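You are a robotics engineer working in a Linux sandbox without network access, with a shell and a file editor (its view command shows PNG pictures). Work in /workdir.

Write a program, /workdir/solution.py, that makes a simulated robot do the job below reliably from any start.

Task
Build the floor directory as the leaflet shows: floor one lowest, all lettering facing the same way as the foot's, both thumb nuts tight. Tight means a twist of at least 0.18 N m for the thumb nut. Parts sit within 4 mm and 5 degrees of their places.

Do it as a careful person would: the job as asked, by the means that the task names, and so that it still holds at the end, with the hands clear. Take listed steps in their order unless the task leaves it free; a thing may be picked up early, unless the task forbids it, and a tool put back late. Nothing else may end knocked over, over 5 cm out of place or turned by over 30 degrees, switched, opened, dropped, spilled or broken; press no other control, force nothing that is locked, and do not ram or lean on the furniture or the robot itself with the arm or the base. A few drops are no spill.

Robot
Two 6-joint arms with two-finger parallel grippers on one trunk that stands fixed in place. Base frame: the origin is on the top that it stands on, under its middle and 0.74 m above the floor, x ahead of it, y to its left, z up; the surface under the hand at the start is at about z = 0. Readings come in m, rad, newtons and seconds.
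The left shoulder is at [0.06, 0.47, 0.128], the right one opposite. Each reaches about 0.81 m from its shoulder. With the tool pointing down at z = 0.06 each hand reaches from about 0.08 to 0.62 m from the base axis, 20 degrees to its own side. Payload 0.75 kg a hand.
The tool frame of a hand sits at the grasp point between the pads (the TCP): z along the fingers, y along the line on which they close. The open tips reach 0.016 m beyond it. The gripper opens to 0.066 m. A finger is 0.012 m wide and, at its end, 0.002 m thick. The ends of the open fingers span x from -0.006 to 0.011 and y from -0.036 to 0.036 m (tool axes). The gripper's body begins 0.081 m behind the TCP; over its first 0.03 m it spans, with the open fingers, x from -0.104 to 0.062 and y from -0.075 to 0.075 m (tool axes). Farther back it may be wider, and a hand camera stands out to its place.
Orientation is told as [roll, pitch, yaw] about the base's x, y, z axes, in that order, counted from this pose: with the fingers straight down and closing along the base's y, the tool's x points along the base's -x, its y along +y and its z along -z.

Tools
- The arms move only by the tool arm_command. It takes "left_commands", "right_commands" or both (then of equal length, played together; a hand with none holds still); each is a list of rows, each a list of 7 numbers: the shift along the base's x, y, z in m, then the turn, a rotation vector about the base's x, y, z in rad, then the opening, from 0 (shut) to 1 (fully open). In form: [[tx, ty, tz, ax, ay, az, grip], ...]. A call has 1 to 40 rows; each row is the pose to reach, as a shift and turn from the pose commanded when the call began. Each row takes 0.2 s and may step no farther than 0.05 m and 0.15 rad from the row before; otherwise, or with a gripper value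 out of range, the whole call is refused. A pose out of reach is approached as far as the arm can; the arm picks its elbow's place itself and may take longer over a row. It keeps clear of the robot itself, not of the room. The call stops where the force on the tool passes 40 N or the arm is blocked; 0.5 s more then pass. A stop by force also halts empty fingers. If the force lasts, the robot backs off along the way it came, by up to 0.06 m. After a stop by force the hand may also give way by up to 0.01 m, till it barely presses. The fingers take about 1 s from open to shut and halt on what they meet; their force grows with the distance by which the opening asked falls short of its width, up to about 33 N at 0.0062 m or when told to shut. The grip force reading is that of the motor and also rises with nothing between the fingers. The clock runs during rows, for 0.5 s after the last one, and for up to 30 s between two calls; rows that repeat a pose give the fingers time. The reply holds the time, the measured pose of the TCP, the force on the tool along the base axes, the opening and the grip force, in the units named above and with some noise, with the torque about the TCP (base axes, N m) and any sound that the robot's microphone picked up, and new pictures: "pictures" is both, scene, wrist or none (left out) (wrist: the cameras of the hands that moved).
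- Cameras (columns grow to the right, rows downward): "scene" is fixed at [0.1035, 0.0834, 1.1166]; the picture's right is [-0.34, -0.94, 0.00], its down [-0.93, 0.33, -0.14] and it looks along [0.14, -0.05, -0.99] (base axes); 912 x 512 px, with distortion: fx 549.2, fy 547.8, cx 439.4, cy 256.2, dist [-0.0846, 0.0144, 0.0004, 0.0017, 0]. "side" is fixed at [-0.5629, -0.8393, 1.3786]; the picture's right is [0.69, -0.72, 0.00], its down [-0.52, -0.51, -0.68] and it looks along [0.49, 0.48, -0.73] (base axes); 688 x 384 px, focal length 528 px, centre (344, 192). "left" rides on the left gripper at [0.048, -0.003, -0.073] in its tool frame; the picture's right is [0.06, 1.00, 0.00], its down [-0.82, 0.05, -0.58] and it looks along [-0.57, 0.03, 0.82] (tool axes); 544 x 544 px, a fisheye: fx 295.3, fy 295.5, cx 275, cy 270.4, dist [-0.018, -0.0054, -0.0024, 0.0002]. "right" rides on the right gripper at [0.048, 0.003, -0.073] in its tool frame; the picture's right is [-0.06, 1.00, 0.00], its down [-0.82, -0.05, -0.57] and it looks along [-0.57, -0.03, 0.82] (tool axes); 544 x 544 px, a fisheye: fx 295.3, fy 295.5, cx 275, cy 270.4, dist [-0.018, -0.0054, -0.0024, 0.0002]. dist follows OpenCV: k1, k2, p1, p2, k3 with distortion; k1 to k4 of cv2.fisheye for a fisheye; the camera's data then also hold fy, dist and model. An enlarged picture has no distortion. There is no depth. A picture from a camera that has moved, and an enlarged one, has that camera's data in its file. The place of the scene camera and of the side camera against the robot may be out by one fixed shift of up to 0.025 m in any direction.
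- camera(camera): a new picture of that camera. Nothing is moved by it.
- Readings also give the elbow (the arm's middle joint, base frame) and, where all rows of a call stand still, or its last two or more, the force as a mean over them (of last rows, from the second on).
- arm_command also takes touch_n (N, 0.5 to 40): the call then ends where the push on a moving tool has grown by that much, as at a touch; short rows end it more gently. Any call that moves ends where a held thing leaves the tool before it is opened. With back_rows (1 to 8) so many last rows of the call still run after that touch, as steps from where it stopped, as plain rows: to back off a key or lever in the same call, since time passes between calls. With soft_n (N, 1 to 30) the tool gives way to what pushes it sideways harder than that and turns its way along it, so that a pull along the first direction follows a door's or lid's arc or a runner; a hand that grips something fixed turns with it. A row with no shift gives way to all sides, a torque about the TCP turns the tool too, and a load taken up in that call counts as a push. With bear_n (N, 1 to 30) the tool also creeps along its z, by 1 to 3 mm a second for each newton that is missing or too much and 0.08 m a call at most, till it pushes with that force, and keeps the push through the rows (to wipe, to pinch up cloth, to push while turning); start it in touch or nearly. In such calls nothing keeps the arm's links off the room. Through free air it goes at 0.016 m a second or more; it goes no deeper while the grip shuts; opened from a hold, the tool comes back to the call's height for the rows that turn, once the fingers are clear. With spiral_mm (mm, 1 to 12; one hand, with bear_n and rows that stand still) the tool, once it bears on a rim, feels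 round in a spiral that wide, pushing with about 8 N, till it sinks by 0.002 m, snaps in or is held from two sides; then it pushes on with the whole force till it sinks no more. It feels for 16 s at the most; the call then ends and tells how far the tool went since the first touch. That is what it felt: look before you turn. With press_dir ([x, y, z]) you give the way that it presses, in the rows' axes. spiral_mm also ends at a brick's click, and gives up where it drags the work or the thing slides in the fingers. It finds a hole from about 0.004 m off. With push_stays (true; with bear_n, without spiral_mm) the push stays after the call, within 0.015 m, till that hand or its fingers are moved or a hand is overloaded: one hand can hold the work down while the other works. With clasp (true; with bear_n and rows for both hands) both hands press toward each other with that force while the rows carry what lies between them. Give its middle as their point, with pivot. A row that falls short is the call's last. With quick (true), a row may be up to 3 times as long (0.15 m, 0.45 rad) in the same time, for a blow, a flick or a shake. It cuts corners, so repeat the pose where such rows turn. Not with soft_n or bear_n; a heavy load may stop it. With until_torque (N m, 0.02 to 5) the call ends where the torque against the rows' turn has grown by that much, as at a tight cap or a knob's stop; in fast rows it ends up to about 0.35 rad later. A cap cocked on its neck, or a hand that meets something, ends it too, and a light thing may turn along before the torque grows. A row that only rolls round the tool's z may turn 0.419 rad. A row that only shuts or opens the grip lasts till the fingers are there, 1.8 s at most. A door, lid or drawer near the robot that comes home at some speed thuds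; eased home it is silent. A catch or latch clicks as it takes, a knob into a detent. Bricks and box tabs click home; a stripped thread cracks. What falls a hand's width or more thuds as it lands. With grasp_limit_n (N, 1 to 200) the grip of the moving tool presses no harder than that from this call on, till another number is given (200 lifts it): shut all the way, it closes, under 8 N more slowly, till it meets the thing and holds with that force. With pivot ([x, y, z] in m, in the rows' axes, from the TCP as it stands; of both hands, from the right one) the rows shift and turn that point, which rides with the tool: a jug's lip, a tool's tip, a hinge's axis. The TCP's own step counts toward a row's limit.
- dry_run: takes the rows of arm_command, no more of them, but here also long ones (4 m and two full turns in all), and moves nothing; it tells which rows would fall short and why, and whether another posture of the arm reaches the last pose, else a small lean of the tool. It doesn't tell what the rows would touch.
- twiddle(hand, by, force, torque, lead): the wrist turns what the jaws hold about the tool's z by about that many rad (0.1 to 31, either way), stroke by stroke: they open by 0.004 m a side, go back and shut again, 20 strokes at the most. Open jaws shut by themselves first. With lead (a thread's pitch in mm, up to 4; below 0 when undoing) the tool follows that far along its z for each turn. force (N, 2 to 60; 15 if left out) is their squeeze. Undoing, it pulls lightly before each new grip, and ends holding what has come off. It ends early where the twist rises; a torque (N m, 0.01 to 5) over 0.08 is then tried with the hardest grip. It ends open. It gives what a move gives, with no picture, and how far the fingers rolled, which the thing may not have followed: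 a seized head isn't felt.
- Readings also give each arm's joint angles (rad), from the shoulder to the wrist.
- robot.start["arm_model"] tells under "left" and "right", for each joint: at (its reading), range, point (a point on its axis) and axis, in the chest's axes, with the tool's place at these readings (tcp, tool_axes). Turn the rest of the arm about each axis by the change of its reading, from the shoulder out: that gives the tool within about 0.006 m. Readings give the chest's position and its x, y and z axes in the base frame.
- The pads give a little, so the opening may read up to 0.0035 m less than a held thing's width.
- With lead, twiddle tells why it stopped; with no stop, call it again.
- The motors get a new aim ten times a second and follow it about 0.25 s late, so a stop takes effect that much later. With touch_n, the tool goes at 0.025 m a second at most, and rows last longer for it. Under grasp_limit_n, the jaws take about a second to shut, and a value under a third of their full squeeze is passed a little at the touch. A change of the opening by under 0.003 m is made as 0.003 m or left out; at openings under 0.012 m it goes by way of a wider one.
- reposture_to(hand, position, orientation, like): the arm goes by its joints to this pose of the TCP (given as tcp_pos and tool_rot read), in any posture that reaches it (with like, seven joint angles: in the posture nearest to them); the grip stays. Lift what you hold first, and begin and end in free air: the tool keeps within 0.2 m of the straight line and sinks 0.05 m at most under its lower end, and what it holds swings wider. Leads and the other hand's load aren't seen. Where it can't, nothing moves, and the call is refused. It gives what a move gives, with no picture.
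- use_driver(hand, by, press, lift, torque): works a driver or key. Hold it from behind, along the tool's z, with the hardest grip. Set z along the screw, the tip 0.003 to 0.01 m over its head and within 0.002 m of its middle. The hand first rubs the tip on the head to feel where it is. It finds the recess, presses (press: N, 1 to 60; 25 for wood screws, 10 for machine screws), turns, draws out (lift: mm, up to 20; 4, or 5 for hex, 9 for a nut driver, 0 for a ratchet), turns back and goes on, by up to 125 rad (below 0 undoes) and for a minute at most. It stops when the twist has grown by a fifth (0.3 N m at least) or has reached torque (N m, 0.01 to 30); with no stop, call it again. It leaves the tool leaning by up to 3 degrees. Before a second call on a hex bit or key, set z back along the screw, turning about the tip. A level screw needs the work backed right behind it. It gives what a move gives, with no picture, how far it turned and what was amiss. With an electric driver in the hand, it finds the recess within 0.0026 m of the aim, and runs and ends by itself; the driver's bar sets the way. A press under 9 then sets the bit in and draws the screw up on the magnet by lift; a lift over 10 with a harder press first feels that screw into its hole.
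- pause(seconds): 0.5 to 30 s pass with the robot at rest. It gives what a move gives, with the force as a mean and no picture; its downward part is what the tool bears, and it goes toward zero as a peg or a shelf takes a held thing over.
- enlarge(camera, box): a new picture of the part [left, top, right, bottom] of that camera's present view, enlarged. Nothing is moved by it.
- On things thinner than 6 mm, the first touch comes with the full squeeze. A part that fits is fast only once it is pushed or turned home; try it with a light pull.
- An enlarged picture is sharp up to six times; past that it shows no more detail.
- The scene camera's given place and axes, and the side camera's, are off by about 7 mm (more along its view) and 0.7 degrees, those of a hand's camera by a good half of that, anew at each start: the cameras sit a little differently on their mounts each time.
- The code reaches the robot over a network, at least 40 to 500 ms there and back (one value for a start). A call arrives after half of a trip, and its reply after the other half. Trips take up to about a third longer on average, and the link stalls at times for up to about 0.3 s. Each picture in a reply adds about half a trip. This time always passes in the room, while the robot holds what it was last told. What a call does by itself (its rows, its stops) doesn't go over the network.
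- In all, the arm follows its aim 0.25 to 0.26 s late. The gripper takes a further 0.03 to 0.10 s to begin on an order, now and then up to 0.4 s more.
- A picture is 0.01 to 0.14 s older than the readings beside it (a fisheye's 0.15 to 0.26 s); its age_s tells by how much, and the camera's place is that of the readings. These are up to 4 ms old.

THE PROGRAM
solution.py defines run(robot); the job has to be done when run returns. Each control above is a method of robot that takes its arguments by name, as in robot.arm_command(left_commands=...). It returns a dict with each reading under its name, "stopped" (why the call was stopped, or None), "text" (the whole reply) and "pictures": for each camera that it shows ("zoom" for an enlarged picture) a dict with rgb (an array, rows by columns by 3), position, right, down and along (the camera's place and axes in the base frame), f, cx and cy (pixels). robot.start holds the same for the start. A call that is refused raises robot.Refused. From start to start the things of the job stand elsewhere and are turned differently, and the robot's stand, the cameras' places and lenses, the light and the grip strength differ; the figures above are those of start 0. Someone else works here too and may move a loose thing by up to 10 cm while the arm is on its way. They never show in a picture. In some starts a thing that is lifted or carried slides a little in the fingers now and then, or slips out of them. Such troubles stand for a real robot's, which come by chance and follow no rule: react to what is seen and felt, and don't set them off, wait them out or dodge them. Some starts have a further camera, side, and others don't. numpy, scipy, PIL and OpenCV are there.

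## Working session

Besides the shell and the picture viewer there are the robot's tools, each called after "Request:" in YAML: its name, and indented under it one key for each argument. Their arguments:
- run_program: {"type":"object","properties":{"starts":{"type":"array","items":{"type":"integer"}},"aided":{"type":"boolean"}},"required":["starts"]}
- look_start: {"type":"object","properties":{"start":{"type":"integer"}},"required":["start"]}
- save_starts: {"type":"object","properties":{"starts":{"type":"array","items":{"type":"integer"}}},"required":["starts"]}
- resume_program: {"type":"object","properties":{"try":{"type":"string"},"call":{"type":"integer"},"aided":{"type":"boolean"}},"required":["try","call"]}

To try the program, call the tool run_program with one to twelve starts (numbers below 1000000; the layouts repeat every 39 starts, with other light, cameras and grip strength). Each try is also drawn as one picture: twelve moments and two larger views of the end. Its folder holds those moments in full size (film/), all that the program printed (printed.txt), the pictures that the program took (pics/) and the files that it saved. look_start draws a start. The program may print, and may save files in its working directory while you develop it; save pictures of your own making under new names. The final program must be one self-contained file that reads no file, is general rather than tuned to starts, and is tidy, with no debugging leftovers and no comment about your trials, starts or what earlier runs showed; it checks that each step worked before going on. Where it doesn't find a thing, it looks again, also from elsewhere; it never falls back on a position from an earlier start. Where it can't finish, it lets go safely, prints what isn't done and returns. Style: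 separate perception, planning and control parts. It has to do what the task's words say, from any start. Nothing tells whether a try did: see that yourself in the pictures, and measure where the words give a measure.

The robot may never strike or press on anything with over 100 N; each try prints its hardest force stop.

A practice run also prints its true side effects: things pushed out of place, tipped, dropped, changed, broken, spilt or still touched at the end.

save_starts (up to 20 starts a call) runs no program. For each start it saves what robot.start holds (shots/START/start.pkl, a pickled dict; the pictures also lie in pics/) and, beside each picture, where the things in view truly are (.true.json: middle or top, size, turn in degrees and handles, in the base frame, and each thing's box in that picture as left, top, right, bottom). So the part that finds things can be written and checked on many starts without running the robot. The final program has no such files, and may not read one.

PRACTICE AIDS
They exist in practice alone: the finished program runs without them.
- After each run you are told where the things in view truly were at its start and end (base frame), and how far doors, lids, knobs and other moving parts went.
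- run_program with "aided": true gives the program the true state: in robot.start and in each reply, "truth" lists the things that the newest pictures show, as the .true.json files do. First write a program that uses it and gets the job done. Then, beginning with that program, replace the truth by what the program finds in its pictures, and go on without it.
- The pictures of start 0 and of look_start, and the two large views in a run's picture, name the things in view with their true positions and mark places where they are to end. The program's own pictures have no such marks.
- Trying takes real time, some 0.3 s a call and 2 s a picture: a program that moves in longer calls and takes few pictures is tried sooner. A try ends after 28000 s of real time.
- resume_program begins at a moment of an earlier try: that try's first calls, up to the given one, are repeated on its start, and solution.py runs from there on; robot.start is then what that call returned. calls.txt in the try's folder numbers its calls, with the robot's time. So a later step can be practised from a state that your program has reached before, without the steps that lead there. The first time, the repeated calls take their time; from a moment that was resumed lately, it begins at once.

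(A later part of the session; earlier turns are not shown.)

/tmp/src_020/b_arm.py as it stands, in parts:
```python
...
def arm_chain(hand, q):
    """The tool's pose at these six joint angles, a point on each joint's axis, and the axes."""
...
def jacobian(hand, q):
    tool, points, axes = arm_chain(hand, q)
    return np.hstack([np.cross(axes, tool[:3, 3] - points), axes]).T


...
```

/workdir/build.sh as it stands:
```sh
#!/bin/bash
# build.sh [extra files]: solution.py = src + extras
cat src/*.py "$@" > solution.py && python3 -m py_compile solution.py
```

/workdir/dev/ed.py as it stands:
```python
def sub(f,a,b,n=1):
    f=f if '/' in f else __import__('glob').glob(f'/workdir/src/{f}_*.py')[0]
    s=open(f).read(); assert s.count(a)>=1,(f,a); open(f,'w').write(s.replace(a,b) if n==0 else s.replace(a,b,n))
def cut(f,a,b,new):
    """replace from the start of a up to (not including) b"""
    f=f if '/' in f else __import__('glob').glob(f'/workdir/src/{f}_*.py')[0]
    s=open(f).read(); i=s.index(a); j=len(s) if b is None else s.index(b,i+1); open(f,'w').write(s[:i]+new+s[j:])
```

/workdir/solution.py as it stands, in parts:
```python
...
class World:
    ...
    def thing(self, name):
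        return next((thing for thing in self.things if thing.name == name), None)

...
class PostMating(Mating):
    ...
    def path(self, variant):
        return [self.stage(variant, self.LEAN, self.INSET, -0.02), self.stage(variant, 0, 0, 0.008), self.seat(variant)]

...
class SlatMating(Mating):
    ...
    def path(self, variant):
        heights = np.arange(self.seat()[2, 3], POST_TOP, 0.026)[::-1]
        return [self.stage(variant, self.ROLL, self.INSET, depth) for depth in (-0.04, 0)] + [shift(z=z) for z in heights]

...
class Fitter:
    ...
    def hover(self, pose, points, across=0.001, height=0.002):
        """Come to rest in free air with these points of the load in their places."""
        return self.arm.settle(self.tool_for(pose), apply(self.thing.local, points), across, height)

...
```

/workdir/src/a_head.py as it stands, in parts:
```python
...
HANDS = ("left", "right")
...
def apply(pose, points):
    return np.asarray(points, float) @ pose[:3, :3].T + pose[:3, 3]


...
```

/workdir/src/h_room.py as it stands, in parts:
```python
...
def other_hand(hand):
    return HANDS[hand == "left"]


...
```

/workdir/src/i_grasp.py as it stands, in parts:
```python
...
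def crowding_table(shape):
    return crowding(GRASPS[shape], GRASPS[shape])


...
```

```bash
cd /workdir; python3 - <<'E'
import sys; sys.path.insert(0,'dev')
from ed import *
sub('m','apply(self.thing.local, points), across, height)','apply(self.thing.local, points), across, height, tries=8)')
E
./build.sh; python3 - <<'E'
import ast,re,collections
src=open('/workdir/solution.py').read(); T=ast.parse(src)
words=collections.Counter(re.findall(r'[A-Za-z_]\w*',src))
for n in ast.walk(T):
    if isinstance(n,(ast.FunctionDef,ast.ClassDef)) and words[n.name]<2 and not n.name.startswith('__'): print('unused def',n.name)
    if isinstance(n,ast.Name) and isinstance(n.ctx,ast.Store) and words[n.id]<2: print('unused name',n.id,n.lineno)
    if isinstance(n,ast.Attribute) and isinstance(n.ctx,ast.Store) and words[n.attr]<2: print('unused attr',n.attr,n.lineno)
    if isinstance(n,ast.FunctionDef):
        used={x.id for x in ast.walk(n) if isinstance(x,ast.Name) and isinstance(x.ctx,ast.Load)}
        for a in n.args.args:
            if a.arg not in used and a.arg not in('self','variant'): print('unused arg',n.name,a.arg)
        for x in ast.walk(n):
            if isinstance(x,ast.Name) and isinstance(x.ctx,ast.Store) and x.id not in used and x.id!='_': print('unused local',n.name,x.id)
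    if isinstance(n,(ast.Import,ast.ImportFrom)):
        for a in n.names:
            if words[a.asname or a.name]<2: print('unused import',a.name)
print(max(map(len,src.split('\n'))),sum(len(l)>130 for l in src.split('\n')))
E
cat src/a_head.py src/b_arm.py
```

```text
unused def jacobian
unused local drag block
141 11
"""Builds the floor directory: two posts, seven slats, the top rail, two thumb nuts, the welcome plate.

The arms' readings are off by millimetres and degrees, so every grasp and every mating is aimed by
fitting the parts' edges in the pictures, relative to the fingers that the same pictures show.

Parts of this file: geometry, perception, planning, control, and the job itself.
"""
import collections
import contextlib
import functools
import itertools

import cv2
import numpy as np
from scipy.optimize import linear_sum_assignment
from scipy.spatial import ConvexHull
from scipy.spatial.transform import Rotation

# ======================================================================================================
# Geometry
# ======================================================================================================

DEG = np.pi / 180
MM = 0.001
HANDS = ("left", "right")
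EX, EY, EZ = np.eye(3)
DOWN = np.diag([-1.0, 1.0, -1.0])
BOX_CORNERS = np.array(list(itertools.product((-1, 1), repeat=3)))


def turn(vector):
    """Rotation matrix of a rotation vector."""
    x, y, z = vector
    angle = (x * x + y * y + z * z) ** 0.5
    if angle < 1e-12:
        return np.eye(3)
    k = np.array([[0, -z, y], [z, 0, -x], [-y, x, 0]]) / angle
    return np.eye(3) + np.sin(angle) * k + (1 - np.cos(angle)) * (k @ k)


def turn_vector(matrix):
    return Rotation.from_matrix(matrix[:3, :3]).as_rotvec()


def rot_x(angle):
    return turn((angle, 0, 0))


def rot_y(angle):
    return turn((0, angle, 0))


def rot_z(angle):
    return turn((0, 0, angle))


def frame(rotation=None, origin=(0, 0, 0)):
    pose = np.eye(4)
    if rotation is not None:
        pose[:3, :3] = rotation
    pose[:3, 3] = origin
    return pose


def shift(x=0.0, y=0.0, z=0.0):
    return frame(None, (x, y, z))


def flat_pose(x, y, yaw, z=0.0):
    return frame(rot_z(yaw), (x, y, z))


def inverse(pose):
    back = pose[:3, :3].T
    return frame(back, -back @ pose[:3, 3])


def apply(pose, points):
    return np.asarray(points, float) @ pose[:3, :3].T + pose[:3, 3]


def small_move(six, about=(0, 0, 0)):
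    """A shift (first three numbers) and a turn (last three) about a point."""
    rotation = turn(six[3:])
    return frame(rotation, six[:3] + np.asarray(about) - rotation @ about)


def pivoted(pose, point, vector):
    """A pose turned by a rotation vector about a point, both given in its own frame."""
    return pose @ small_move(np.r_[0, 0, 0, vector], point)


def adjoint(pose):
    """Takes a small move in this frame to the same move in the outer frame, about that frame's origin."""
    rotation = pose[:3, :3]
    return np.block([[rotation, np.cross(pose[:3, 3], rotation.T).T], [np.zeros((3, 3)), rotation]])


def difference(goal, pose):
    """Shift and turn, in base axes, that take pose to goal."""
    return np.r_[goal[:3, 3] - pose[:3, 3], turn_vector(goal[:3, :3] @ pose[:3, :3].T)]


def displaced(pose, six):
    return frame(turn(six[3:]) @ pose[:3, :3], pose[:3, 3] + six[:3])


def between(start, goal, share):
    return displaced(start, share * difference(goal, start))


def raised(pose, height):
    return shift(z=height) @ pose


def along_x(places, y, z):
    return [np.array([x, y, z]) for x in places]


def boxes(centres, half):
    """The corners of boxes round these points."""
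    return (np.array(centres, float)[:, None] + BOX_CORNERS * half).reshape(-1, 3)


def spread(shift_mm, turn_degrees):
    """Six standard deviations, in m and rad; each argument is one number or three."""
    return np.r_[np.ones(3) * shift_mm * MM, np.ones(3) * turn_degrees * DEG]


def norm(vector):
    return float(np.linalg.norm(vector))


def unit(vector):
    return np.asarray(vector, float) / norm(vector)


def wrap(angle):
    return (angle + np.pi) % (2 * np.pi) - np.pi


def yaw_of(pose):
    return float(np.arctan2(pose[1, 0], pose[0, 0]))


def lean_of(pose):
    return float(np.arccos(np.clip(pose[2, 2], -1, 1)))


SHOULDER = {"left": np.array([0.06, 0.47, 0.1279]), "right": np.array([0.06, -0.47, 0.1279])}
JOINT_SIGN = {"left": np.array([-1, 1, 1, -1, 1, -1]), "right": np.ones(6)}
JOINT_LOW = np.array([-3.054, -1.815, 0.035, -3.054, -1.832, -3.054])
JOINT_HIGH = np.array([3.054, 1.221, 3.106, 3.054, 2.199, 3.054])
UPPER_ARM, FOREARM, HAND_LENGTH = np.array([0.06, 0.0, 0.3]), 0.3, 0.1997


def arm_chain(hand, q):
    """The tool's pose at these six joint angles, a point on each joint's axis, and the axes."""
    swing = rot_z(q[0])
    elbow = SHOULDER[hand] + swing @ rot_y(q[1]) @ UPPER_ARM
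    forearm = swing @ rot_y(q[1] + q[2]) @ rot_z(q[3])
    wrist = elbow + FOREARM * forearm[:, 2]
    tool = forearm @ rot_y(q[4]) @ rot_z(q[5])
    points = np.array([SHOULDER[hand], SHOULDER[hand], elbow, wrist, wrist, wrist])
    axes = np.array([EZ, swing[:, 1], swing[:, 1], forearm[:, 2], forearm[:, 1], tool[:, 2]])
    return frame(tool, wrist + HAND_LENGTH * tool[:, 2]), points, axes


def tool_at(hand, q):
    return arm_chain(hand, q)[0]


def jacobian(hand, q):
    tool, points, axes = arm_chain(hand, q)
    return np.hstack([np.cross(axes, tool[:3, 3] - points), axes]).T


def joints_for(hand, tool, near=None):
    """Joint angles, elbow up, for a pose of the tool; None beyond the arm's length."""
    wrist = tool[:3, 3] - HAND_LENGTH * tool[:3, 2] - SHOULDER[hand]
    span, upper, bend = norm(wrist), norm(UPPER_ARM), np.arctan2(UPPER_ARM[0], UPPER_ARM[2])
    if not 0.05 < span < upper + FOREARM:
        return None
    swing = np.arctan2(wrist[1], wrist[0])
    lift = np.arctan2(norm(wrist[:2]), wrist[2]) - bend
    lift -= np.arccos((upper ** 2 + span ** 2 - FOREARM ** 2) / (2 * upper * span))
    elbow = np.pi + bend - np.arccos((upper ** 2 + FOREARM ** 2 - span ** 2) / (2 * upper * FOREARM))
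    rest = (rot_z(swing) @ rot_y(lift + elbow)).T @ tool[:3, :3]
    twist, pitch = np.arctan2(rest[1, 2], rest[0, 2]), np.arccos(np.clip(rest[2, 2], -1, 1))
    roll = np.arctan2(rest[2, 1], -rest[2, 0])
    plain = np.array([swing, lift, elbow, twist, pitch, roll])
    flipped = np.array([swing, lift, elbow, wrap(twist + np.pi), -pitch, wrap(roll + np.pi)])
    if near is None or np.abs(plain - near).sum() <= np.abs(flipped - near).sum():
        return plain
    return flipped


def camera_mount(hand):
    """The hand camera's pose in the tool's frame, as built."""
    side = 1 if hand == "left" else -1
    axes = np.array([[0.0597 * side, 0.9982, 0], [-0.8165, 0.0488 * side, -0.5753], [-0.5743, 0.0343 * side, 0.8179]])
    u, _, v = np.linalg.svd(axes.T)
    return frame(u @ v, (0.0478, -0.0029 * side, -0.0729))
```

```bash
cd /workdir; cat src/d_parts.py; grep -n "#" src/[ce]*.py src/[f-n]*.py | grep -v "=====" | cut -c1-190
```

```text
# ======================================================================================================
# Perception: the shapes of the parts and of the hand
# ======================================================================================================
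# Each part's frame lies under its middle, x along its length, z up; lettering faces its -y.
# A post's x points out of its groove.

SOCKET_X, SOCKET_HALF, SOCKET_FLOOR, FOOT_TOP = 0.108, 0.0104, 0.008, 0.036
POST_LENGTH, STUD_TIP, POST_HALF, GROOVE_HALF = 0.211, 0.2334, 0.010, 0.0037
HOLDER_X, HOLDER_FLOOR, HOLDER_TOP = 0.035, 0.006, 0.030
SLAT_HALF, SLAT_HEIGHT, THICKNESS = 0.104, 0.026, 0.006
PLATE_HALF, PLATE_HEIGHT = 0.075, 0.045
RAIL_THICKNESS, RAIL_HEIGHT = 0.010, 0.020
NUT_RADIUS, NUT_HEIGHT, THREAD_LENGTH, THREAD_PITCH = 0.0133, 0.018, 0.006, 0.001
RACK_FLOOR, RACK_SLOTS = 0.006, np.arange(8) * 0.03 - 0.105
CARD_HALF, CARD_DEPTH, CARD_RIDGE = 0.21, 0.0965, np.array([0, 0.0375, 0.265])
POST_TOP = SOCKET_FLOOR + POST_LENGTH
FLOOR_COLOURS = ("red", "orange", "yellow", "green", "blue", "purple", "grey")


def foot_shape():
    shape = Shape().box(-0.14, 0.14, -0.0547, 0.0547, 0, SOCKET_FLOOR)
    shape.box(-0.13, 0.13, -0.02, 0.02, SOCKET_FLOOR, FOOT_TOP)
    for x in (-SOCKET_X, SOCKET_X):
        shape.rectangle(x - SOCKET_HALF, x + SOCKET_HALF, -SOCKET_HALF, SOCKET_HALF, FOOT_TOP)
    return shape.block(-0.14, 0.14, -0.055, 0.055, 0, SOCKET_FLOOR).block(-0.13, 0.13, -0.02, 0.02, 0, FOOT_TOP)


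def post_shape():
    h, groove, back = POST_HALF, GROOVE_HALF, POST_HALF - 0.007
    corners = [(-h, -h), (h, -h), (h, -groove), (back, -groove), (back, groove), (h, groove), (h, h), (-h, h)]
    shape = Shape().outline(corners, POST_LENGTH).outline(corners, 0)
    for x, y in corners:
        shape.line((x, y, 0), (x, y, POST_LENGTH))
    shape.solid(-h, back, -h, h, 0, POST_LENGTH)
    shape.solid(-h, h, groove, h, 0, POST_LENGTH).solid(-h, h, -h, -groove, 0, POST_LENGTH)
    shape.block(-h, h, -h, h, 0, POST_LENGTH).block(-0.003, 0.003, -0.003, 0.003, POST_LENGTH, STUD_TIP)
    return shape.rod(0.003, POST_LENGTH, STUD_TIP - 0.001).ring(0, 0, STUD_TIP, 0.002)


def board_shape(half, height):
    shape = Shape().box(-half + 0.0002, half - 0.0002, -0.00285, 0.00285, 0.0001, height - 0.0001)
    return shape.block(-half, half, -THICKNESS / 2, THICKNESS / 2, 0, height)


def rail_shape():
    shape = Shape().box(-0.126, 0.126, -0.0129, 0.0129, 0, RAIL_THICKNESS)
    shape.box(-0.0798, 0.0798, -0.0076, 0.0076, RAIL_THICKNESS, RAIL_HEIGHT)
    shape.rectangle(-0.0762, 0.0762, -0.004, 0.004, RAIL_HEIGHT).block(-0.126, 0.126, -0.013, 0.013, 0, RAIL_HEIGHT)
    return shape.ring(-SOCKET_X, 0, RAIL_THICKNESS, 0.004).ring(SOCKET_X, 0, RAIL_THICKNESS, 0.004)


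def nut_shape():
    shape = Shape().rod(NUT_RADIUS, 0.006, NUT_HEIGHT).rod(0.0073, 0, 0.006)
    shape.ring(0, 0, NUT_HEIGHT, NUT_RADIUS).ring(0, 0, 0.006, NUT_RADIUS)
    shape.block(-0.0125, 0.0125, -0.0125, 0.0125, 0, NUT_HEIGHT)
    return shape.ring(0, 0, 0, 0.0073).ring(0, 0, NUT_HEIGHT, 0.0031)


def rack_shape():
    shape = Shape().box(-0.085, 0.085, -0.125, 0.125, 0, RACK_FLOOR)
    walls = np.r_[-0.125, np.c_[RACK_SLOTS - 0.004, RACK_SLOTS + 0.004].ravel(), 0.125].reshape(-1, 2)
    for x, (y0, y1) in itertools.product((-0.062, 0.062), walls):
        shape.box(x - 0.007, x + 0.007, y0, y1, RACK_FLOOR, 0.014, bottom=False)
    return shape.block(-0.085, 0.085, -0.125, 0.125, 0, 0.014)


def full_rack_shape():
    """The rack before it is known which board stands where."""
    shape = Shape().box(-0.085, 0.085, -0.125, 0.125, 0, RACK_FLOOR).block(-0.104, 0.104, -0.125, 0.125, 0, 0.051)
    for y in RACK_SLOTS[1:-1]:
        shape.add(board_shape(SLAT_HALF, SLAT_HEIGHT), shift(0, y, RACK_FLOOR))
    return shape


def holder_shape(full=False):
    """The posts' holder; if full, with posts of which it is not yet known how they lean."""
    shape = Shape().box(-0.07, 0.07, -0.035, 0.035, 0, HOLDER_TOP).block(-0.07, 0.07, -0.035, 0.035, 0, HOLDER_TOP)
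    for x in (-HOLDER_X, HOLDER_X) if full else ():
        sides = x - POST_HALF, x + POST_HALF, -POST_HALF, POST_HALF
        shape.rectangle(*sides, HOLDER_TOP).solid(*sides, HOLDER_TOP, HOLDER_FLOOR + POST_LENGTH)
        shape.block(x - 0.025, x + 0.025, -0.025, 0.025, HOLDER_TOP, HOLDER_FLOOR + STUD_TIP)
        for corner in itertools.product(sides[:2], sides[2:]):
            shape.line((*corner, HOLDER_TOP), (*corner, HOLDER_TOP + 0.04))
    return shape


def leaflet_shape():
    """A tent card; its blocks allow for its place being known only roughly."""
    half, front, ridge, back = CARD_HALF, np.array([0, -CARD_DEPTH, 0]), CARD_RIDGE, np.array([0, CARD_DEPTH, 0])
    shape = Shape().line(front - half * EX, front + half * EX, ridge + half * EX, ridge - half * EX, front - half * EX)
    shape.solids.append(hull([point + side * half * EX for point in (front, ridge, back) for side in (-1, 1)]))
    for foot in (front, back):
        slope = frame(rot_x(np.arctan2(foot[1] - ridge[1], ridge[2])), foot)
        shape.block(-half - 0.008, half + 0.008, -0.006, 0.006, 0, norm(ridge - foot) + 0.005, slope)
    return shape


def hull(points):
    planes = np.unique(ConvexHull(points).equations.round(7), axis=0)
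    return planes[:, :3], -planes[:, 3]


FOOT, POST, RAIL, NUT = foot_shape(), post_shape(), rail_shape(), nut_shape()
SLAT, PLATE = board_shape(SLAT_HALF, SLAT_HEIGHT), board_shape(PLATE_HALF, PLATE_HEIGHT)
BOARDS, LOOSE_PARTS = (SLAT, PLATE), (SLAT, PLATE, POST, RAIL, NUT)
RACK, FULL_RACK, HOLDER, FULL_HOLDER = rack_shape(), full_rack_shape(), holder_shape(), holder_shape(full=True)
LEAFLET = leaflet_shape()

OPENING = 0.066
TIP = np.array([0.0038, 0.0, 0.0158])


@functools.lru_cache(maxsize=64)
def finger_shape(gap):
    """Both fingers in the tool's frame, at this opening."""
    shape = Shape()
    for side in (-1, 1):
        def at(x, z, out=0.0):
            return x * MM, side * (gap / 2 + (out - 0.44 + 0.1015 * (16.65 - z)) * MM), z * MM

        shape.line(at(18.4, -34.4), at(8.8, 15.8), at(-1.1, 15.8), at(-23.7, -46.4))
        shape.line(at(10.0, -39.4), at(2.5, -1.7), at(-15.9, -52.4))
        shape.line(at(8.8, 15.8, 1.2), at(17.2, -27.4, 16.7))
        shape.solids.append(hull([at(8.8, 15.8), at(-1.1, 15.8), at(8.8, 15.8, 1.4), at(-1.1, 15.8, 1.4),
                                  at(19, -37), at(-26, -52), at(19, -37, 20), at(-26, -52, 20)]))
        shape.solids.append(hull([at(x, z, out) for out in (0, 21) for x, z in
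                                  ((19, -37), (25, -45), (26, -55), (18, -60), (18, -80), (-18, -80), (-26, -54))]))
    return shape.solid(-0.02, 0.02, -0.075, 0.075, -0.11, -0.0765)


# Balls (x, y, z, radius) that enclose the hand, in the tool's frame; a finger's y counts from its inner face.
FINGER_BALLS = MM * np.array([(4, 1, 11, 5.5), (3.5, 3, 2, 8), (2, 7, -12, 12), (0, 11, -30, 17), (-2, 15, -52, 23)])
HAND_BALLS = MM * np.array(
    [(0, y, -94, 23) for y in (-55, -28, 0, 28, 55)] + [(0, 0, -125, 34), (0, 0, -160, 34), (0, 0, -200, 42)]
    + [(-50, 0, -115, 26), (-88, -8, -113, 28), (-88, 8, -113, 28), (48, 0, -80, 17), (40, 0, -100, 22)])
FINGERS = 2 * len(FINGER_BALLS)


def hand_balls(gap):
    finger = FINGER_BALLS + (0, gap / 2, 0, 0)
    return np.vstack([finger, finger * (1, -1, 1, 1), HAND_BALLS])


def moved_balls(pose, balls):
    return np.c_[apply(pose, balls[:, :3]), balls[:, 3]]


def link_balls(points):
    """Balls round the forearm (six) and the upper arm (five), from the points on the joints' axes."""
    shoulder, elbow, wrist = points[1:4]
    fore, upper = np.linspace(0.87, 0.12, 6)[:, None], np.linspace(1, 0, 5)[:, None]
    return np.c_[np.vstack([elbow + fore * (wrist - elbow), shoulder + upper * (elbow - shoulder)]),
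                 MM * np.array([36, 30, 34, 36, 44, 52, 58, 56, 48, 48, 66])]


def balls_hide(balls, eye, points):
    rays, towards = points - eye, balls[:, :3] - eye
    share = np.clip(towards @ rays.T / (rays ** 2).sum(1), 0, 1)
    return (np.linalg.norm(towards[:, None] - share[..., None] * rays, axis=-1) < balls[:, 3:]).any(0)


src/c_fit.py:2:# Perception: pictures and the fitting of edges
src/e_search.py:2:# Perception: searching the table
src/f_belief.py:2:# Perception: what is believed about arms, cameras and things
src/f_belief.py:304:            # Seen edge-on, the lower edges of a board are easily mistaken.
src/g_survey.py:2:# Perception: finding and telling apart the things of the job
src/g_survey.py:198:# The lettered face of a thing: its y, its height, and patches (x from, x to, z from, z to, in mm); the last is bare.
src/gh_hunt.py:2:# Perception: finding a fallen part
src/h_room.py:2:# Planning: room for the arms
src/h_room.py:27:# The robot refuses poses in which these balls of a hand (tool's frame) meet those of its arm's root (from the shoulder).
src/i_grasp.py:2:# Planning: grasps and changes of grasp
src/i_grasp.py:235:# Planning: viewpoints
src/j_mate.py:2:# Planning: the matings
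src/k_control.py:2:# Control
src/l_crew.py:2:# Control: skills of the two arms and their cameras
src/l_crew.py:95:        # The fingers centre the thing and square it up; along their faces it stays where it was seen.
src/m_fitter.py:2:# Control: carrying out the matings
src/n_job.py:2:# The job
src/n_job.py:5:# Views of the table for the left hand, mirrored for the right: point, bearing, elevation and distance.
```

```bash
cd /workdir && ls && ls runs | tail -5 && wc -l src/*.py && grep -n "jacobian" src/*.py; grep -n "block" src/i_grasp.py; awk 'length>130 {print FILENAME": "FNR": "length}' src/*.py; cat build.sh; cat b.sh
```

```text
__pycache__
b.sh
build.sh
dev
err.pkl
exp
layouts.pkl
mk.sh
mont.py
pics
runs
shots
solution.py
src
src_bak_022
src_bak_028
src_bak_032
start0
v
033_start113
033_start195
033_start196
033_start198
034_start108
   149 src/a_head.py
    56 src/b_arm.py
   252 src/c_fit.py
   161 src/d_parts.py
   134 src/e_search.py
   319 src/f_belief.py
   230 src/g_survey.py
   142 src/gh_hunt.py
   192 src/h_room.py
   283 src/i_grasp.py
   182 src/j_mate.py
   131 src/k_control.py
   332 src/l_crew.py
   320 src/m_fitter.py
   166 src/n_job.py
  3049 total
src/b_arm.py:24:def jacobian(hand, q):
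116:    block, half = thing.shape.blocks[0]
118:    rests = [frame(face, np.abs(face[2]) @ half * EZ) @ inverse(block) for face in faces if (face @ held.pose[:3, 2])[2] < -0.5]
159:        block, half = shape.blocks[0]
src/g_survey.py: 145: 135
src/g_survey.py: 161: 133
src/g_survey.py: 181: 134
src/i_grasp.py: 20: 131
src/i_grasp.py: 140: 135
src/i_grasp.py: 276: 136
src/l_crew.py: 286: 141
src/m_fitter.py: 225: 136
src/m_fitter.py: 262: 139
src/m_fitter.py: 302: 131
src/n_job.py: 97: 136
#!/bin/bash
# build.sh [extra files]: solution.py = src + extras
cat src/*.py "$@" > solution.py && python3 -m py_compile solution.py
#!/bin/bash
# b.sh 'python settings': development build with hooks
echo "$1" > /tmp/set.py; ./build.sh dev/hooks.py /tmp/set.py
```

```bash
cd /workdir && cat src/a_head.py src/b_arm.py && sed -n 100,200p src/i_grasp.py
```

```text
"""Builds the floor directory: two posts, seven slats, the top rail, two thumb nuts, the welcome plate.

The arms' readings are off by millimetres and degrees, so every grasp and every mating is aimed by
fitting the parts' edges in the pictures, relative to the fingers that the same pictures show.

Parts of this file: geometry, perception, planning, control, and the job itself.
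"""
import collections
import contextlib
import functools
import itertools

import cv2
import numpy as np
from scipy.optimize import linear_sum_assignment
from scipy.spatial import ConvexHull
from scipy.spatial.transform import Rotation

# ======================================================================================================
# Geometry
# ======================================================================================================

DEG = np.pi / 180
MM = 0.001
HANDS = ("left", "right")
EX, EY, EZ = np.eye(3)
DOWN = np.diag([-1.0, 1.0, -1.0])
BOX_CORNERS = np.array(list(itertools.product((-1, 1), repeat=3)))


def turn(vector):
    """Rotation matrix of a rotation vector."""
    x, y, z = vector
    angle = (x * x + y * y + z * z) ** 0.5
    if angle < 1e-12:
        return np.eye(3)
    k = np.array([[0, -z, y], [z, 0, -x], [-y, x, 0]]) / angle
    return np.eye(3) + np.sin(angle) * k + (1 - np.cos(angle)) * (k @ k)


def turn_vector(matrix):
    return Rotation.from_matrix(matrix[:3, :3]).as_rotvec()


def rot_x(angle):
    return turn((angle, 0, 0))


def rot_y(angle):
    return turn((0, angle, 0))


def rot_z(angle):
    return turn((0, 0, angle))


def frame(rotation=None, origin=(0, 0, 0)):
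    pose = np.eye(4)
    if rotation is not None:
        pose[:3, :3] = rotation
    pose[:3, 3] = origin
    return pose


def shift(x=0.0, y=0.0, z=0.0):
    return frame(None, (x, y, z))


def flat_pose(x, y, yaw, z=0.0):
    return frame(rot_z(yaw), (x, y, z))


def inverse(pose):
    back = pose[:3, :3].T
    return frame(back, -back @ pose[:3, 3])


def apply(pose, points):
    return np.asarray(points, float) @ pose[:3, :3].T + pose[:3, 3]


def small_move(six, about=(0, 0, 0)):
    """A shift (first three numbers) and a turn (last three) about a point."""
    rotation = turn(six[3:])
    return frame(rotation, six[:3] + np.asarray(about) - rotation @ about)


def pivoted(pose, point, vector):
    """A pose turned by a rotation vector about a point, both given in its own frame."""
    return pose @ small_move(np.r_[0, 0, 0, vector], point)


def adjoint(pose):
    """Takes a small move in this frame to the same move in the outer frame, about that frame's origin."""
    rotation = pose[:3, :3]
    return np.block([[rotation, np.cross(pose[:3, 3], rotation.T).T], [np.zeros((3, 3)), rotation]])


def difference(goal, pose):
    """Shift and turn, in base axes, that take pose to goal."""
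    return np.r_[goal[:3, 3] - pose[:3, 3], turn_vector(goal[:3, :3] @ pose[:3, :3].T)]


def displaced(pose, six):
    return frame(turn(six[3:]) @ pose[:3, :3], pose[:3, 3] + six[:3])


def between(start, goal, share):
    return displaced(start, share * difference(goal, start))


def raised(pose, height):
    return shift(z=height) @ pose


def along_x(places, y, z):
    return [np.array([x, y, z]) for x in places]


def boxes(centres, half):
    """The corners of boxes round these points."""
    return (np.array(centres, float)[:, None] + BOX_CORNERS * half).reshape(-1, 3)


def spread(shift_mm, turn_degrees):
    """Six standard deviations, in m and rad; each argument is one number or three."""
    return np.r_[np.ones(3) * shift_mm * MM, np.ones(3) * turn_degrees * DEG]


def norm(vector):
    return float(np.linalg.norm(vector))


def unit(vector):
    return np.asarray(vector, float) / norm(vector)


def wrap(angle):
    return (angle + np.pi) % (2 * np.pi) - np.pi


def yaw_of(pose):
    return float(np.arctan2(pose[1, 0], pose[0, 0]))


def lean_of(pose):
    return float(np.arccos(np.clip(pose[2, 2], -1, 1)))


SHOULDER = {"left": np.array([0.06, 0.47, 0.1279]), "right": np.array([0.06, -0.47, 0.1279])}
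JOINT_SIGN = {"left": np.array([-1, 1, 1, -1, 1, -1]), "right": np.ones(6)}
JOINT_LOW = np.array([-3.054, -1.815, 0.035, -3.054, -1.832, -3.054])
JOINT_HIGH = np.array([3.054, 1.221, 3.106, 3.054, 2.199, 3.054])
UPPER_ARM, FOREARM, HAND_LENGTH = np.array([0.06, 0.0, 0.3]), 0.3, 0.1997


def arm_chain(hand, q):
    """The tool's pose at these six joint angles, a point on each joint's axis, and the axes."""
    swing = rot_z(q[0])
    elbow = SHOULDER[hand] + swing @ rot_y(q[1]) @ UPPER_ARM
    forearm = swing @ rot_y(q[1] + q[2]) @ rot_z(q[3])
    wrist = elbow + FOREARM * forearm[:, 2]
    tool = forearm @ rot_y(q[4]) @ rot_z(q[5])
    points = np.array([SHOULDER[hand], SHOULDER[hand], elbow, wrist, wrist, wrist])
    axes = np.array([EZ, swing[:, 1], swing[:, 1], forearm[:, 2], forearm[:, 1], tool[:, 2]])
    return frame(tool, wrist + HAND_LENGTH * tool[:, 2]), points, axes


def tool_at(hand, q):
    return arm_chain(hand, q)[0]


def jacobian(hand, q):
    tool, points, axes = arm_chain(hand, q)
    return np.hstack([np.cross(axes, tool[:3, 3] - points), axes]).T


def joints_for(hand, tool, near=None):
    """Joint angles, elbow up, for a pose of the tool; None beyond the arm's length."""
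    wrist = tool[:3, 3] - HAND_LENGTH * tool[:3, 2] - SHOULDER[hand]
    span, upper, bend = norm(wrist), norm(UPPER_ARM), np.arctan2(UPPER_ARM[0], UPPER_ARM[2])
    if not 0.05 < span < upper + FOREARM:
        return None
    swing = np.arctan2(wrist[1], wrist[0])
    lift = np.arctan2(norm(wrist[:2]), wrist[2]) - bend
    lift -= np.arccos((upper ** 2 + span ** 2 - FOREARM ** 2) / (2 * upper * span))
    elbow = np.pi + bend - np.arccos((upper ** 2 + FOREARM ** 2 - span ** 2) / (2 * upper * FOREARM))
    rest = (rot_z(swing) @ rot_y(lift + elbow)).T @ tool[:3, :3]
    twist, pitch = np.arctan2(rest[1, 2], rest[0, 2]), np.arccos(np.clip(rest[2, 2], -1, 1))
    roll = np.arctan2(rest[2, 1], -rest[2, 0])
    plain = np.array([swing, lift, elbow, twist, pitch, roll])
    flipped = np.array([swing, lift, elbow, wrap(twist + np.pi), -pitch, wrap(roll + np.pi)])
    if near is None or np.abs(plain - near).sum() <= np.abs(flipped - near).sum():
        return plain
    return flipped


def camera_mount(hand):
    """The hand camera's pose in the tool's frame, as built."""
    side = 1 if hand == "left" else -1
    axes = np.array([[0.0597 * side, 0.9982, 0], [-0.8165, 0.0488 * side, -0.5753], [-0.5743, 0.0343 * side, 0.8179]])
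    u, _, v = np.linalg.svd(axes.T)
    return frame(u @ v, (0.0478, -0.0029 * side, -0.0729))




def free_places(world, shape, rest):
    """For each spot on the table, the poses in which a shape could rest there clear of the other things."""
    balls = moved_balls(rest, bulk_balls(shape))
    for spot in itertools.product(np.arange(0.12, 0.53, 0.04), np.arange(-0.44, 0.45, 0.04)):
        poses = [flat_pose(*spot, yaw) for yaw in np.arange(0, 2 * np.pi, np.pi / 4)]
        points = np.array([apply(pose, balls[:, :3]) for pose in poses])
        gaps = np.min([footprint_gap(thing, points) - balls[:, 3] for thing in world.standing()], axis=(0, 2))
        yield [pose @ rest for pose, gap, inside in zip(poses, gaps, points[..., 0].min(1) > 0.08) if gap > 0.028 and inside]


def resting_place(world, hand, held):
    """The pose in which a hand can most easily set its load down on the table; None if there is none."""
    thing = world.load(hand)
    room = picking_room(world, thing, hand, held.width)
    block, half = thing.shape.blocks[0]
    faces = [rot_x(k * np.pi / 2) for k in range(4)] + [rot_y(k * np.pi / 2) for k in (-1, 1)]
    rests = [frame(face, np.abs(face[2]) @ half * EZ) @ inverse(block) for face in faces if (face @ held.pose[:3, 2])[2] < -0.5]
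    poses = [pose for rest in rests for poses in free_places(world, thing.shape, rest) for pose in poses]
    costs = [picking_cost(room, pose, held) for pose in poses]
    return poses[int(np.argmin(costs))] if min(costs, default=np.inf) < np.inf else None


class Transfer:
    """Plans how a thing gets into a hand that holds it fit for its mating: by picking it up, by handing it over,
    and by setting it down for a fresh grasp. The worth of a grasp is the hardship that is left from it on."""

    RELAY = 12.0

    def __init__(self, world, thing, mating):
        self.world, self.thing, self.mating, self.grasps = world, thing, mating, GRASPS[thing.shape]
        own = np.array([grasp.cost + droop(thing.shape, grasp) for grasp in self.grasps])
        self.final = {hand: own + [cost for cost, _ in mating.options(hand, self.grasps)] for hand in HANDS}
        self.worth = dict(self.final)
        if thing.shape is NUT:
            upright = np.array([grasp.pose[2, 2] < -0.6 for grasp in self.grasps])
            relayed = np.where(upright, own + self.RELAY + min(costs.min() for costs in self.final.values()), np.inf)
            self.worth = {hand: np.minimum(self.worth[hand], relayed) for hand in HANDS}
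        for _ in range(4):
            self.worth = {hand: np.minimum(self.worth[hand], own + (crowding_table(thing.shape) + self.worth[other_hand(hand)]).min(1))
                          for hand in HANDS}

    def pick(self, pose, shunned=()):
        """The hand and the grasp with which to pick the thing up from a pose, or None; those that failed count less."""
        best, best_cost, rooms = None, np.inf, functools.lru_cache(None)(functools.partial(picking_room, self.world, self.thing))
        for worth, hand, number in sorted((w, hand, n) for hand in HANDS for n, w in enumerate(self.worth[hand])):
            if worth >= best_cost:
                break
            grasp = self.grasps[number]
            cost = worth + picking_cost(rooms(hand, grasp.width), pose, grasp)
            cost += 3 * sum(hand == h and grasp is g for h, g in shunned)
            if cost < best_cost:
                best, best_cost = (hand, grasp), cost
        return best

    def drag(self):
        """How shut fingertips can draw the thing into the open: the hand, its pose on the thing and the move; or None."""
        pose, shape = self.thing.pose, self.thing.shape
        block, half = shape.blocks[0]
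        points = apply(pose, shape.edges_from(np.zeros(3))[0][::20]) + 0.002 * EZ
        top = apply(pose, middle_of(shape)) + np.abs(pose[2, :3]) @ (half * (1 - long_axis(shape))) * EZ
        turns = [rot_z(bearing * np.pi / 4) @ rot_y(tilt * DEG) @ DOWN @ quarter[:3, :3]
                 for bearing in range(8) for tilt in (5, 25, 45) for quarter in QUARTERS]
        tools = [frame(rotation, top - rotation @ TIP) for rotation in turns]
        rooms = {hand: Room(self.world, hand, 0.0, touching=[self.thing], alone=True) for hand in HANDS}
        for length, bearing in itertools.product((0.05, 0.08, 0.11, 0.14), np.arange(16) * np.pi / 8):
            move = length * rot_z(bearing) @ EX
            sunk = self.world.sunk(points + np.linspace(0, 1.2, 15)[:, None, None] * move, self.thing).max(1)
            if sunk.max() <= max(sunk[0], 0) + 0.001 and self.pick(shift(*0.7 * move) @ pose):
                cost, hand, number = min((rooms[hand].cost([tool, backed(tool, HOVER), shift(*move) @ tool], 0.003), hand, number)
                                         for hand in HANDS for number, tool in enumerate(tools))
                if cost < np.inf:
                    return hand, inverse(pose) @ tools[number], move
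        return None

    def change_cost(self, hand, held):
        """The hardship that is left if the thing first goes to another grasp."""
        costs = [(crowding([held], self.grasps)[0] + self.worth[other_hand(hand)]).min()]
        if self.thing.shape is NUT:
            costs.append(self.RELAY + min(final.min() for final in self.final.values()))
        return min(costs)

    def handover(self, giver, held):
        """The other hand's grasp and the pose in the air at which it takes the thing over; None if there is none."""
        taker, costs = other_hand(giver), crowding([held], self.grasps)[0] + self.worth[other_hand(giver)]
        rooms = {hand: Room(self.world, hand, OPENING, without=[self.thing], alone=True) for hand in HANDS}
        best, best_cost = None, np.inf
        for number in np.argsort(costs)[:12]:
            grasps = {giver: held, taker: self.grasps[number]}
            for pose, hardship in self.meeting_poses(grasps["left"].pose, grasps["right"].pose):
                if costs[number] + hardship < best_cost:
                    tools = {hand: pose @ grasps[hand].pose for hand in HANDS}
                    cost = costs[number] + hardship
                    for hand in HANDS:
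                        if cost < best_cost:
                            cost += rooms[hand].cost([tools[hand], backed(tools[hand], HOVER)], 0.02)
                    if cost < best_cost and self.arms_apart(tools) and rooms[giver].spare(self.thing.shape, pose) > 0.03:
                        best, best_cost = (self.grasps[number], pose), cost
        return best
```

```bash
cd /workdir && for x in g_survey:145 g_survey:161 g_survey:181 i_grasp:20 i_grasp:140 i_grasp:276 l_crew:286 m_fitter:225 m_fitter:262 m_fitter:302 n_job:97; do f=${x%%:*}; n=${x##*:}; echo "$x"; sed -n "${n}p" src/$f.py; done; grep -n "jacobian" dev/*.py | head
```

```text
g_survey:145
        for found in self.seek(view, self.world.loaded_shape(thing), SOUGHT[thing.name][1], QUARTERS[::2], riders, pose[:3, 3], reach):
g_survey:161
        mismatch = [[self.colour_off(view, table, board.name, rack.pose @ move @ board.local) for board in boards] for move in moves]
g_survey:181
        costs = np.array([[self.colour_off(view, table, name, rack @ shift(0, y, RACK_FLOOR)) for name in names] for y in RACK_SLOTS])
i_grasp:20
    places, tilts = np.array([-1, -0.6, -0.2, -0.1, 0, 0.1, 0.2, 0.6, 1]) * (half - 0.018), (-42, -30, -20, -12, 0, 12, 20, 30, 42)
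i_grasp:140
            self.worth = {hand: np.minimum(self.worth[hand], own + (crowding_table(thing.shape) + self.worth[other_hand(hand)]).min(1))
i_grasp:276
    return lambda ray: dipping(60)(ray) + 4 * (ray @ axis) ** 2 + sum(30 * max(across(ray) @ across(other) - 0.75, 0) for other in rays)
l_crew:286
        return bool(self.eyes.sight(self.eyes.picture(hand, corners_of(part)), part, least=0.7)) and shows_its_colour(self.world, view, part)
m_fitter:225
            self.take_hold(first + (self.arm.limb.joints[5] - first + 0.3) % (np.pi / 4) - 0.3, axis, FIRM_GRIP if firm else LIGHT_GRIP)
m_fitter:262
        arm.line(backed(arm.tool.pose, np.clip(0.026 - apply(inverse(arm.tool.pose) @ self.thing.pose, 0.0105 * EZ)[2], 0, 0.016)), rest=0)
m_fitter:302
    PLAY, ENDS, TOLERANCE = spread((0.8, 0.8, 0.3), (4, 0.2, 0.3)), along_x((-PLATE_HALF, PLATE_HALF), 0, 0), (0.003, 0.003, 0.004)
n_job:97
            return (PostMating(world, thing, sides), PostFitter) if thing.shape is POST else (NutMating(world, thing, sides), NutFitter)
dev/f1.py:13:                Ji=np.linalg.inv(jacobian(h,qc)); B=np.eye(6); B[3:,3:]=e['cmd'][h][:3,:3]
dev/f3.py:10:                Ji=np.linalg.inv(jacobian(h,Q[k])); dq=Ji@difference(e['Tt'],e['T']); sd=np.sqrt(np.diag(Ji@e['cov']@Ji.T))
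dev/m8.py:27:            q=joints_for(h,T,p['q'][h]); dq=np.linalg.solve(jacobian(h,q),f.x*s2)
```

```bash
cd /workdir && cp -r src src_bak_034 && cat > /tmp/e.py <<'EOF'
import sys; sys.path.insert(0,'dev')
from ed import *
sub('b','''def jacobian(hand, q):
    tool, points, axes = arm_chain(hand, q)
    return np.hstack([np.cross(axes, tool[:3, 3] - points), axes]).T


''','')
sub('b','SHOULDER = {"left"','''# The arms as built: both have the same chain; the left one's joint readings count partly the other way.
SHOULDER = {"left"''')
sub('i','''        block, half = shape.blocks[0]
        points = apply(pose, shape.edges''','''        half = shape.blocks[0][1]
        points = apply(pose, shape.edges''')
sub('i','''    places, tilts = np.array([-1, -0.6, -0.2, -0.1, 0, 0.1, 0.2, 0.6, 1]) * (half - 0.018), (-42, -30, -20, -12, 0, 12, 20, 30, 42)
''','''    places = np.array([-1, -0.6, -0.2, -0.1, 0, 0.1, 0.2, 0.6, 1]) * (half - 0.018)
    tilts = (-42, -30, -20, -12, 0, 12, 20, 30, 42)
''')
sub('i','''            self.worth = {hand: np.minimum(self.worth[hand], own + (crowding_table(thing.shape) + self.worth[other_hand(hand)]).min(1))
                          for hand in HANDS}
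''','''            handed = {hand: own + (crowding_table(thing.shape) + self.worth[other_hand(hand)]).min(1) for hand in HANDS}
            self.worth = {hand: np.minimum(self.worth[hand], handed[hand]) for hand in HANDS}
''')
EOF
cat dev/ed.py; python3 /tmp/e.py; sed -n 138,185p src/g_survey.py; sed -n 270,284p src/i_grasp.py; sed -n 278,288p src/l_crew.py
```

```text
def sub(f,a,b,n=1):
    f=f if '/' in f else __import__('glob').glob(f'/workdir/src/{f}_*.py')[0]
    s=open(f).read(); assert s.count(a)>=1,(f,a); open(f,'w').write(s.replace(a,b) if n==0 else s.replace(a,b,n))
def cut(f,a,b,new):
    """replace from the start of a up to (not including) b"""
    f=f if '/' in f else __import__('glob').glob(f'/workdir/src/{f}_*.py')[0]
    s=open(f).read(); i=s.index(a); j=len(s) if b is None else s.index(b,i+1); open(f,'w').write(s[:i]+new+s[j:])
            if part.shape in LOOSE_PARTS:
                self.lose(part, part.pose[:3, 3])
        return [thing for thing in gone if thing.shape not in LOOSE_PARTS and not self.relocate(view, thing, 0.14)]

    def relocate(self, view, thing, reach):
        """Search a picture for a support that was moved over the table with all that sits on it."""
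        pose, was, riders = thing.pose, thing.attachment(), self.world.riders(thing)
        for found in self.seek(view, self.world.loaded_shape(thing), SOUGHT[thing.name][1], QUARTERS[::2], riders, pose[:3, 3], reach):
            if found[:3, 0] @ pose[:3, 0] > 0:
                thing.attach(None, found, ON_TABLE)
                if thing.shape is RACK:
                    thing.local = thing.local @ self.slots_off(view, thing)
                if self.eyes.sight(view, thing, loaded=True, doubt=self.nearby(view)):
                    return True
                thing.attach(*was)
        return False

    def slots_off(self, view, rack):
        """The shift of the rack, by whole slots, at which its boards' colours match best."""
        table, boards = self.table_colour(view), self.world.riders(rack)[1:]
        moves = [shift(y=0.03 * step) for step in (0, -1, 1, -2, 2, -3, 3)]
        if len(boards) < 3:
            return moves[0]
        mismatch = [[self.colour_off(view, table, board.name, rack.pose @ move @ board.local) for board in boards] for move in moves]
        return moves[int(np.argmin(np.minimum(mismatch, 0.5).mean(1) + 0.05 * (np.arange(len(moves)) > 0)))]

    def table_colour(self, view):
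        return table_colour(view, self.world.cameras[view.camera].pose, self.world.screen(view.camera, ()))

    def colour_off(self, view, table, name, pose):
        """How far the colour along the top of a board at this pose is from that of the named board."""
        back, height = inverse(self.world.cameras[view.camera].pose), PLATE_HEIGHT if name == "plate" else SLAT_HEIGHT
        hidden, least = self.world.screen(view.camera, self.world.things), 9.0
        for across in (-0.003, 0, 0.003):
            seen = apply(back @ pose, along_x(np.linspace(-0.07, 0.07, 15), across, height))
            seen = seen[view.shows(seen) & ~hidden(seen)]
            if len(seen) > 4:
                least = min(least, float(colour_gap(np.median(view.colours(seen), 0) - table, name)))
        return least

    def board_order(self, view, rack):
        """Which board stands in which slot of a rack at this pose, and the worst mismatch of a colour."""
        table, names = self.table_colour(view), list(BOARD_COLOURS)
        costs = np.array([[self.colour_off(view, table, name, rack @ shift(0, y, RACK_FLOOR)) for name in names] for y in RACK_SLOTS])
        slots, numbers = linear_sum_assignment(costs ** 2)
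        return costs[slots, numbers].max(), [names[number] for number in numbers]




def from_elsewhere(rays, axis):
    """A wish to look down across an axis, and from another side of it than these rays do."""
    def across(ray):
        return unit(ray - axis * (ray @ axis))

    return lambda ray: dipping(60)(ray) + 4 * (ray @ axis) ** 2 + sum(30 * max(across(ray) @ across(other) - 0.75, 0) for other in rays)


def facing(normal):
    """A wish to look down at an upright face, from either side."""
    return lambda ray: 3 * min(looking(side * normal - EZ)(ray) for side in (-1, 1))


    def is_there(self, part):
        """Whether a close look shows a part on its support."""
        hand = self.look_closely(part, facing(part.parent.pose[:3, 1]))
        if not hand:
            return False
        view = self.eyes.picture(hand)
        self.eyes.sight(view, part.parent, loaded=True)
        part.loosen(Eyes.SLACK.get(part.parent.shape, spread((1, 1, 2), 0.5)))
        return bool(self.eyes.sight(self.eyes.picture(hand, corners_of(part)), part, least=0.7)) and shows_its_colour(self.world, view, part)

    def track_down(self, hunt):
```

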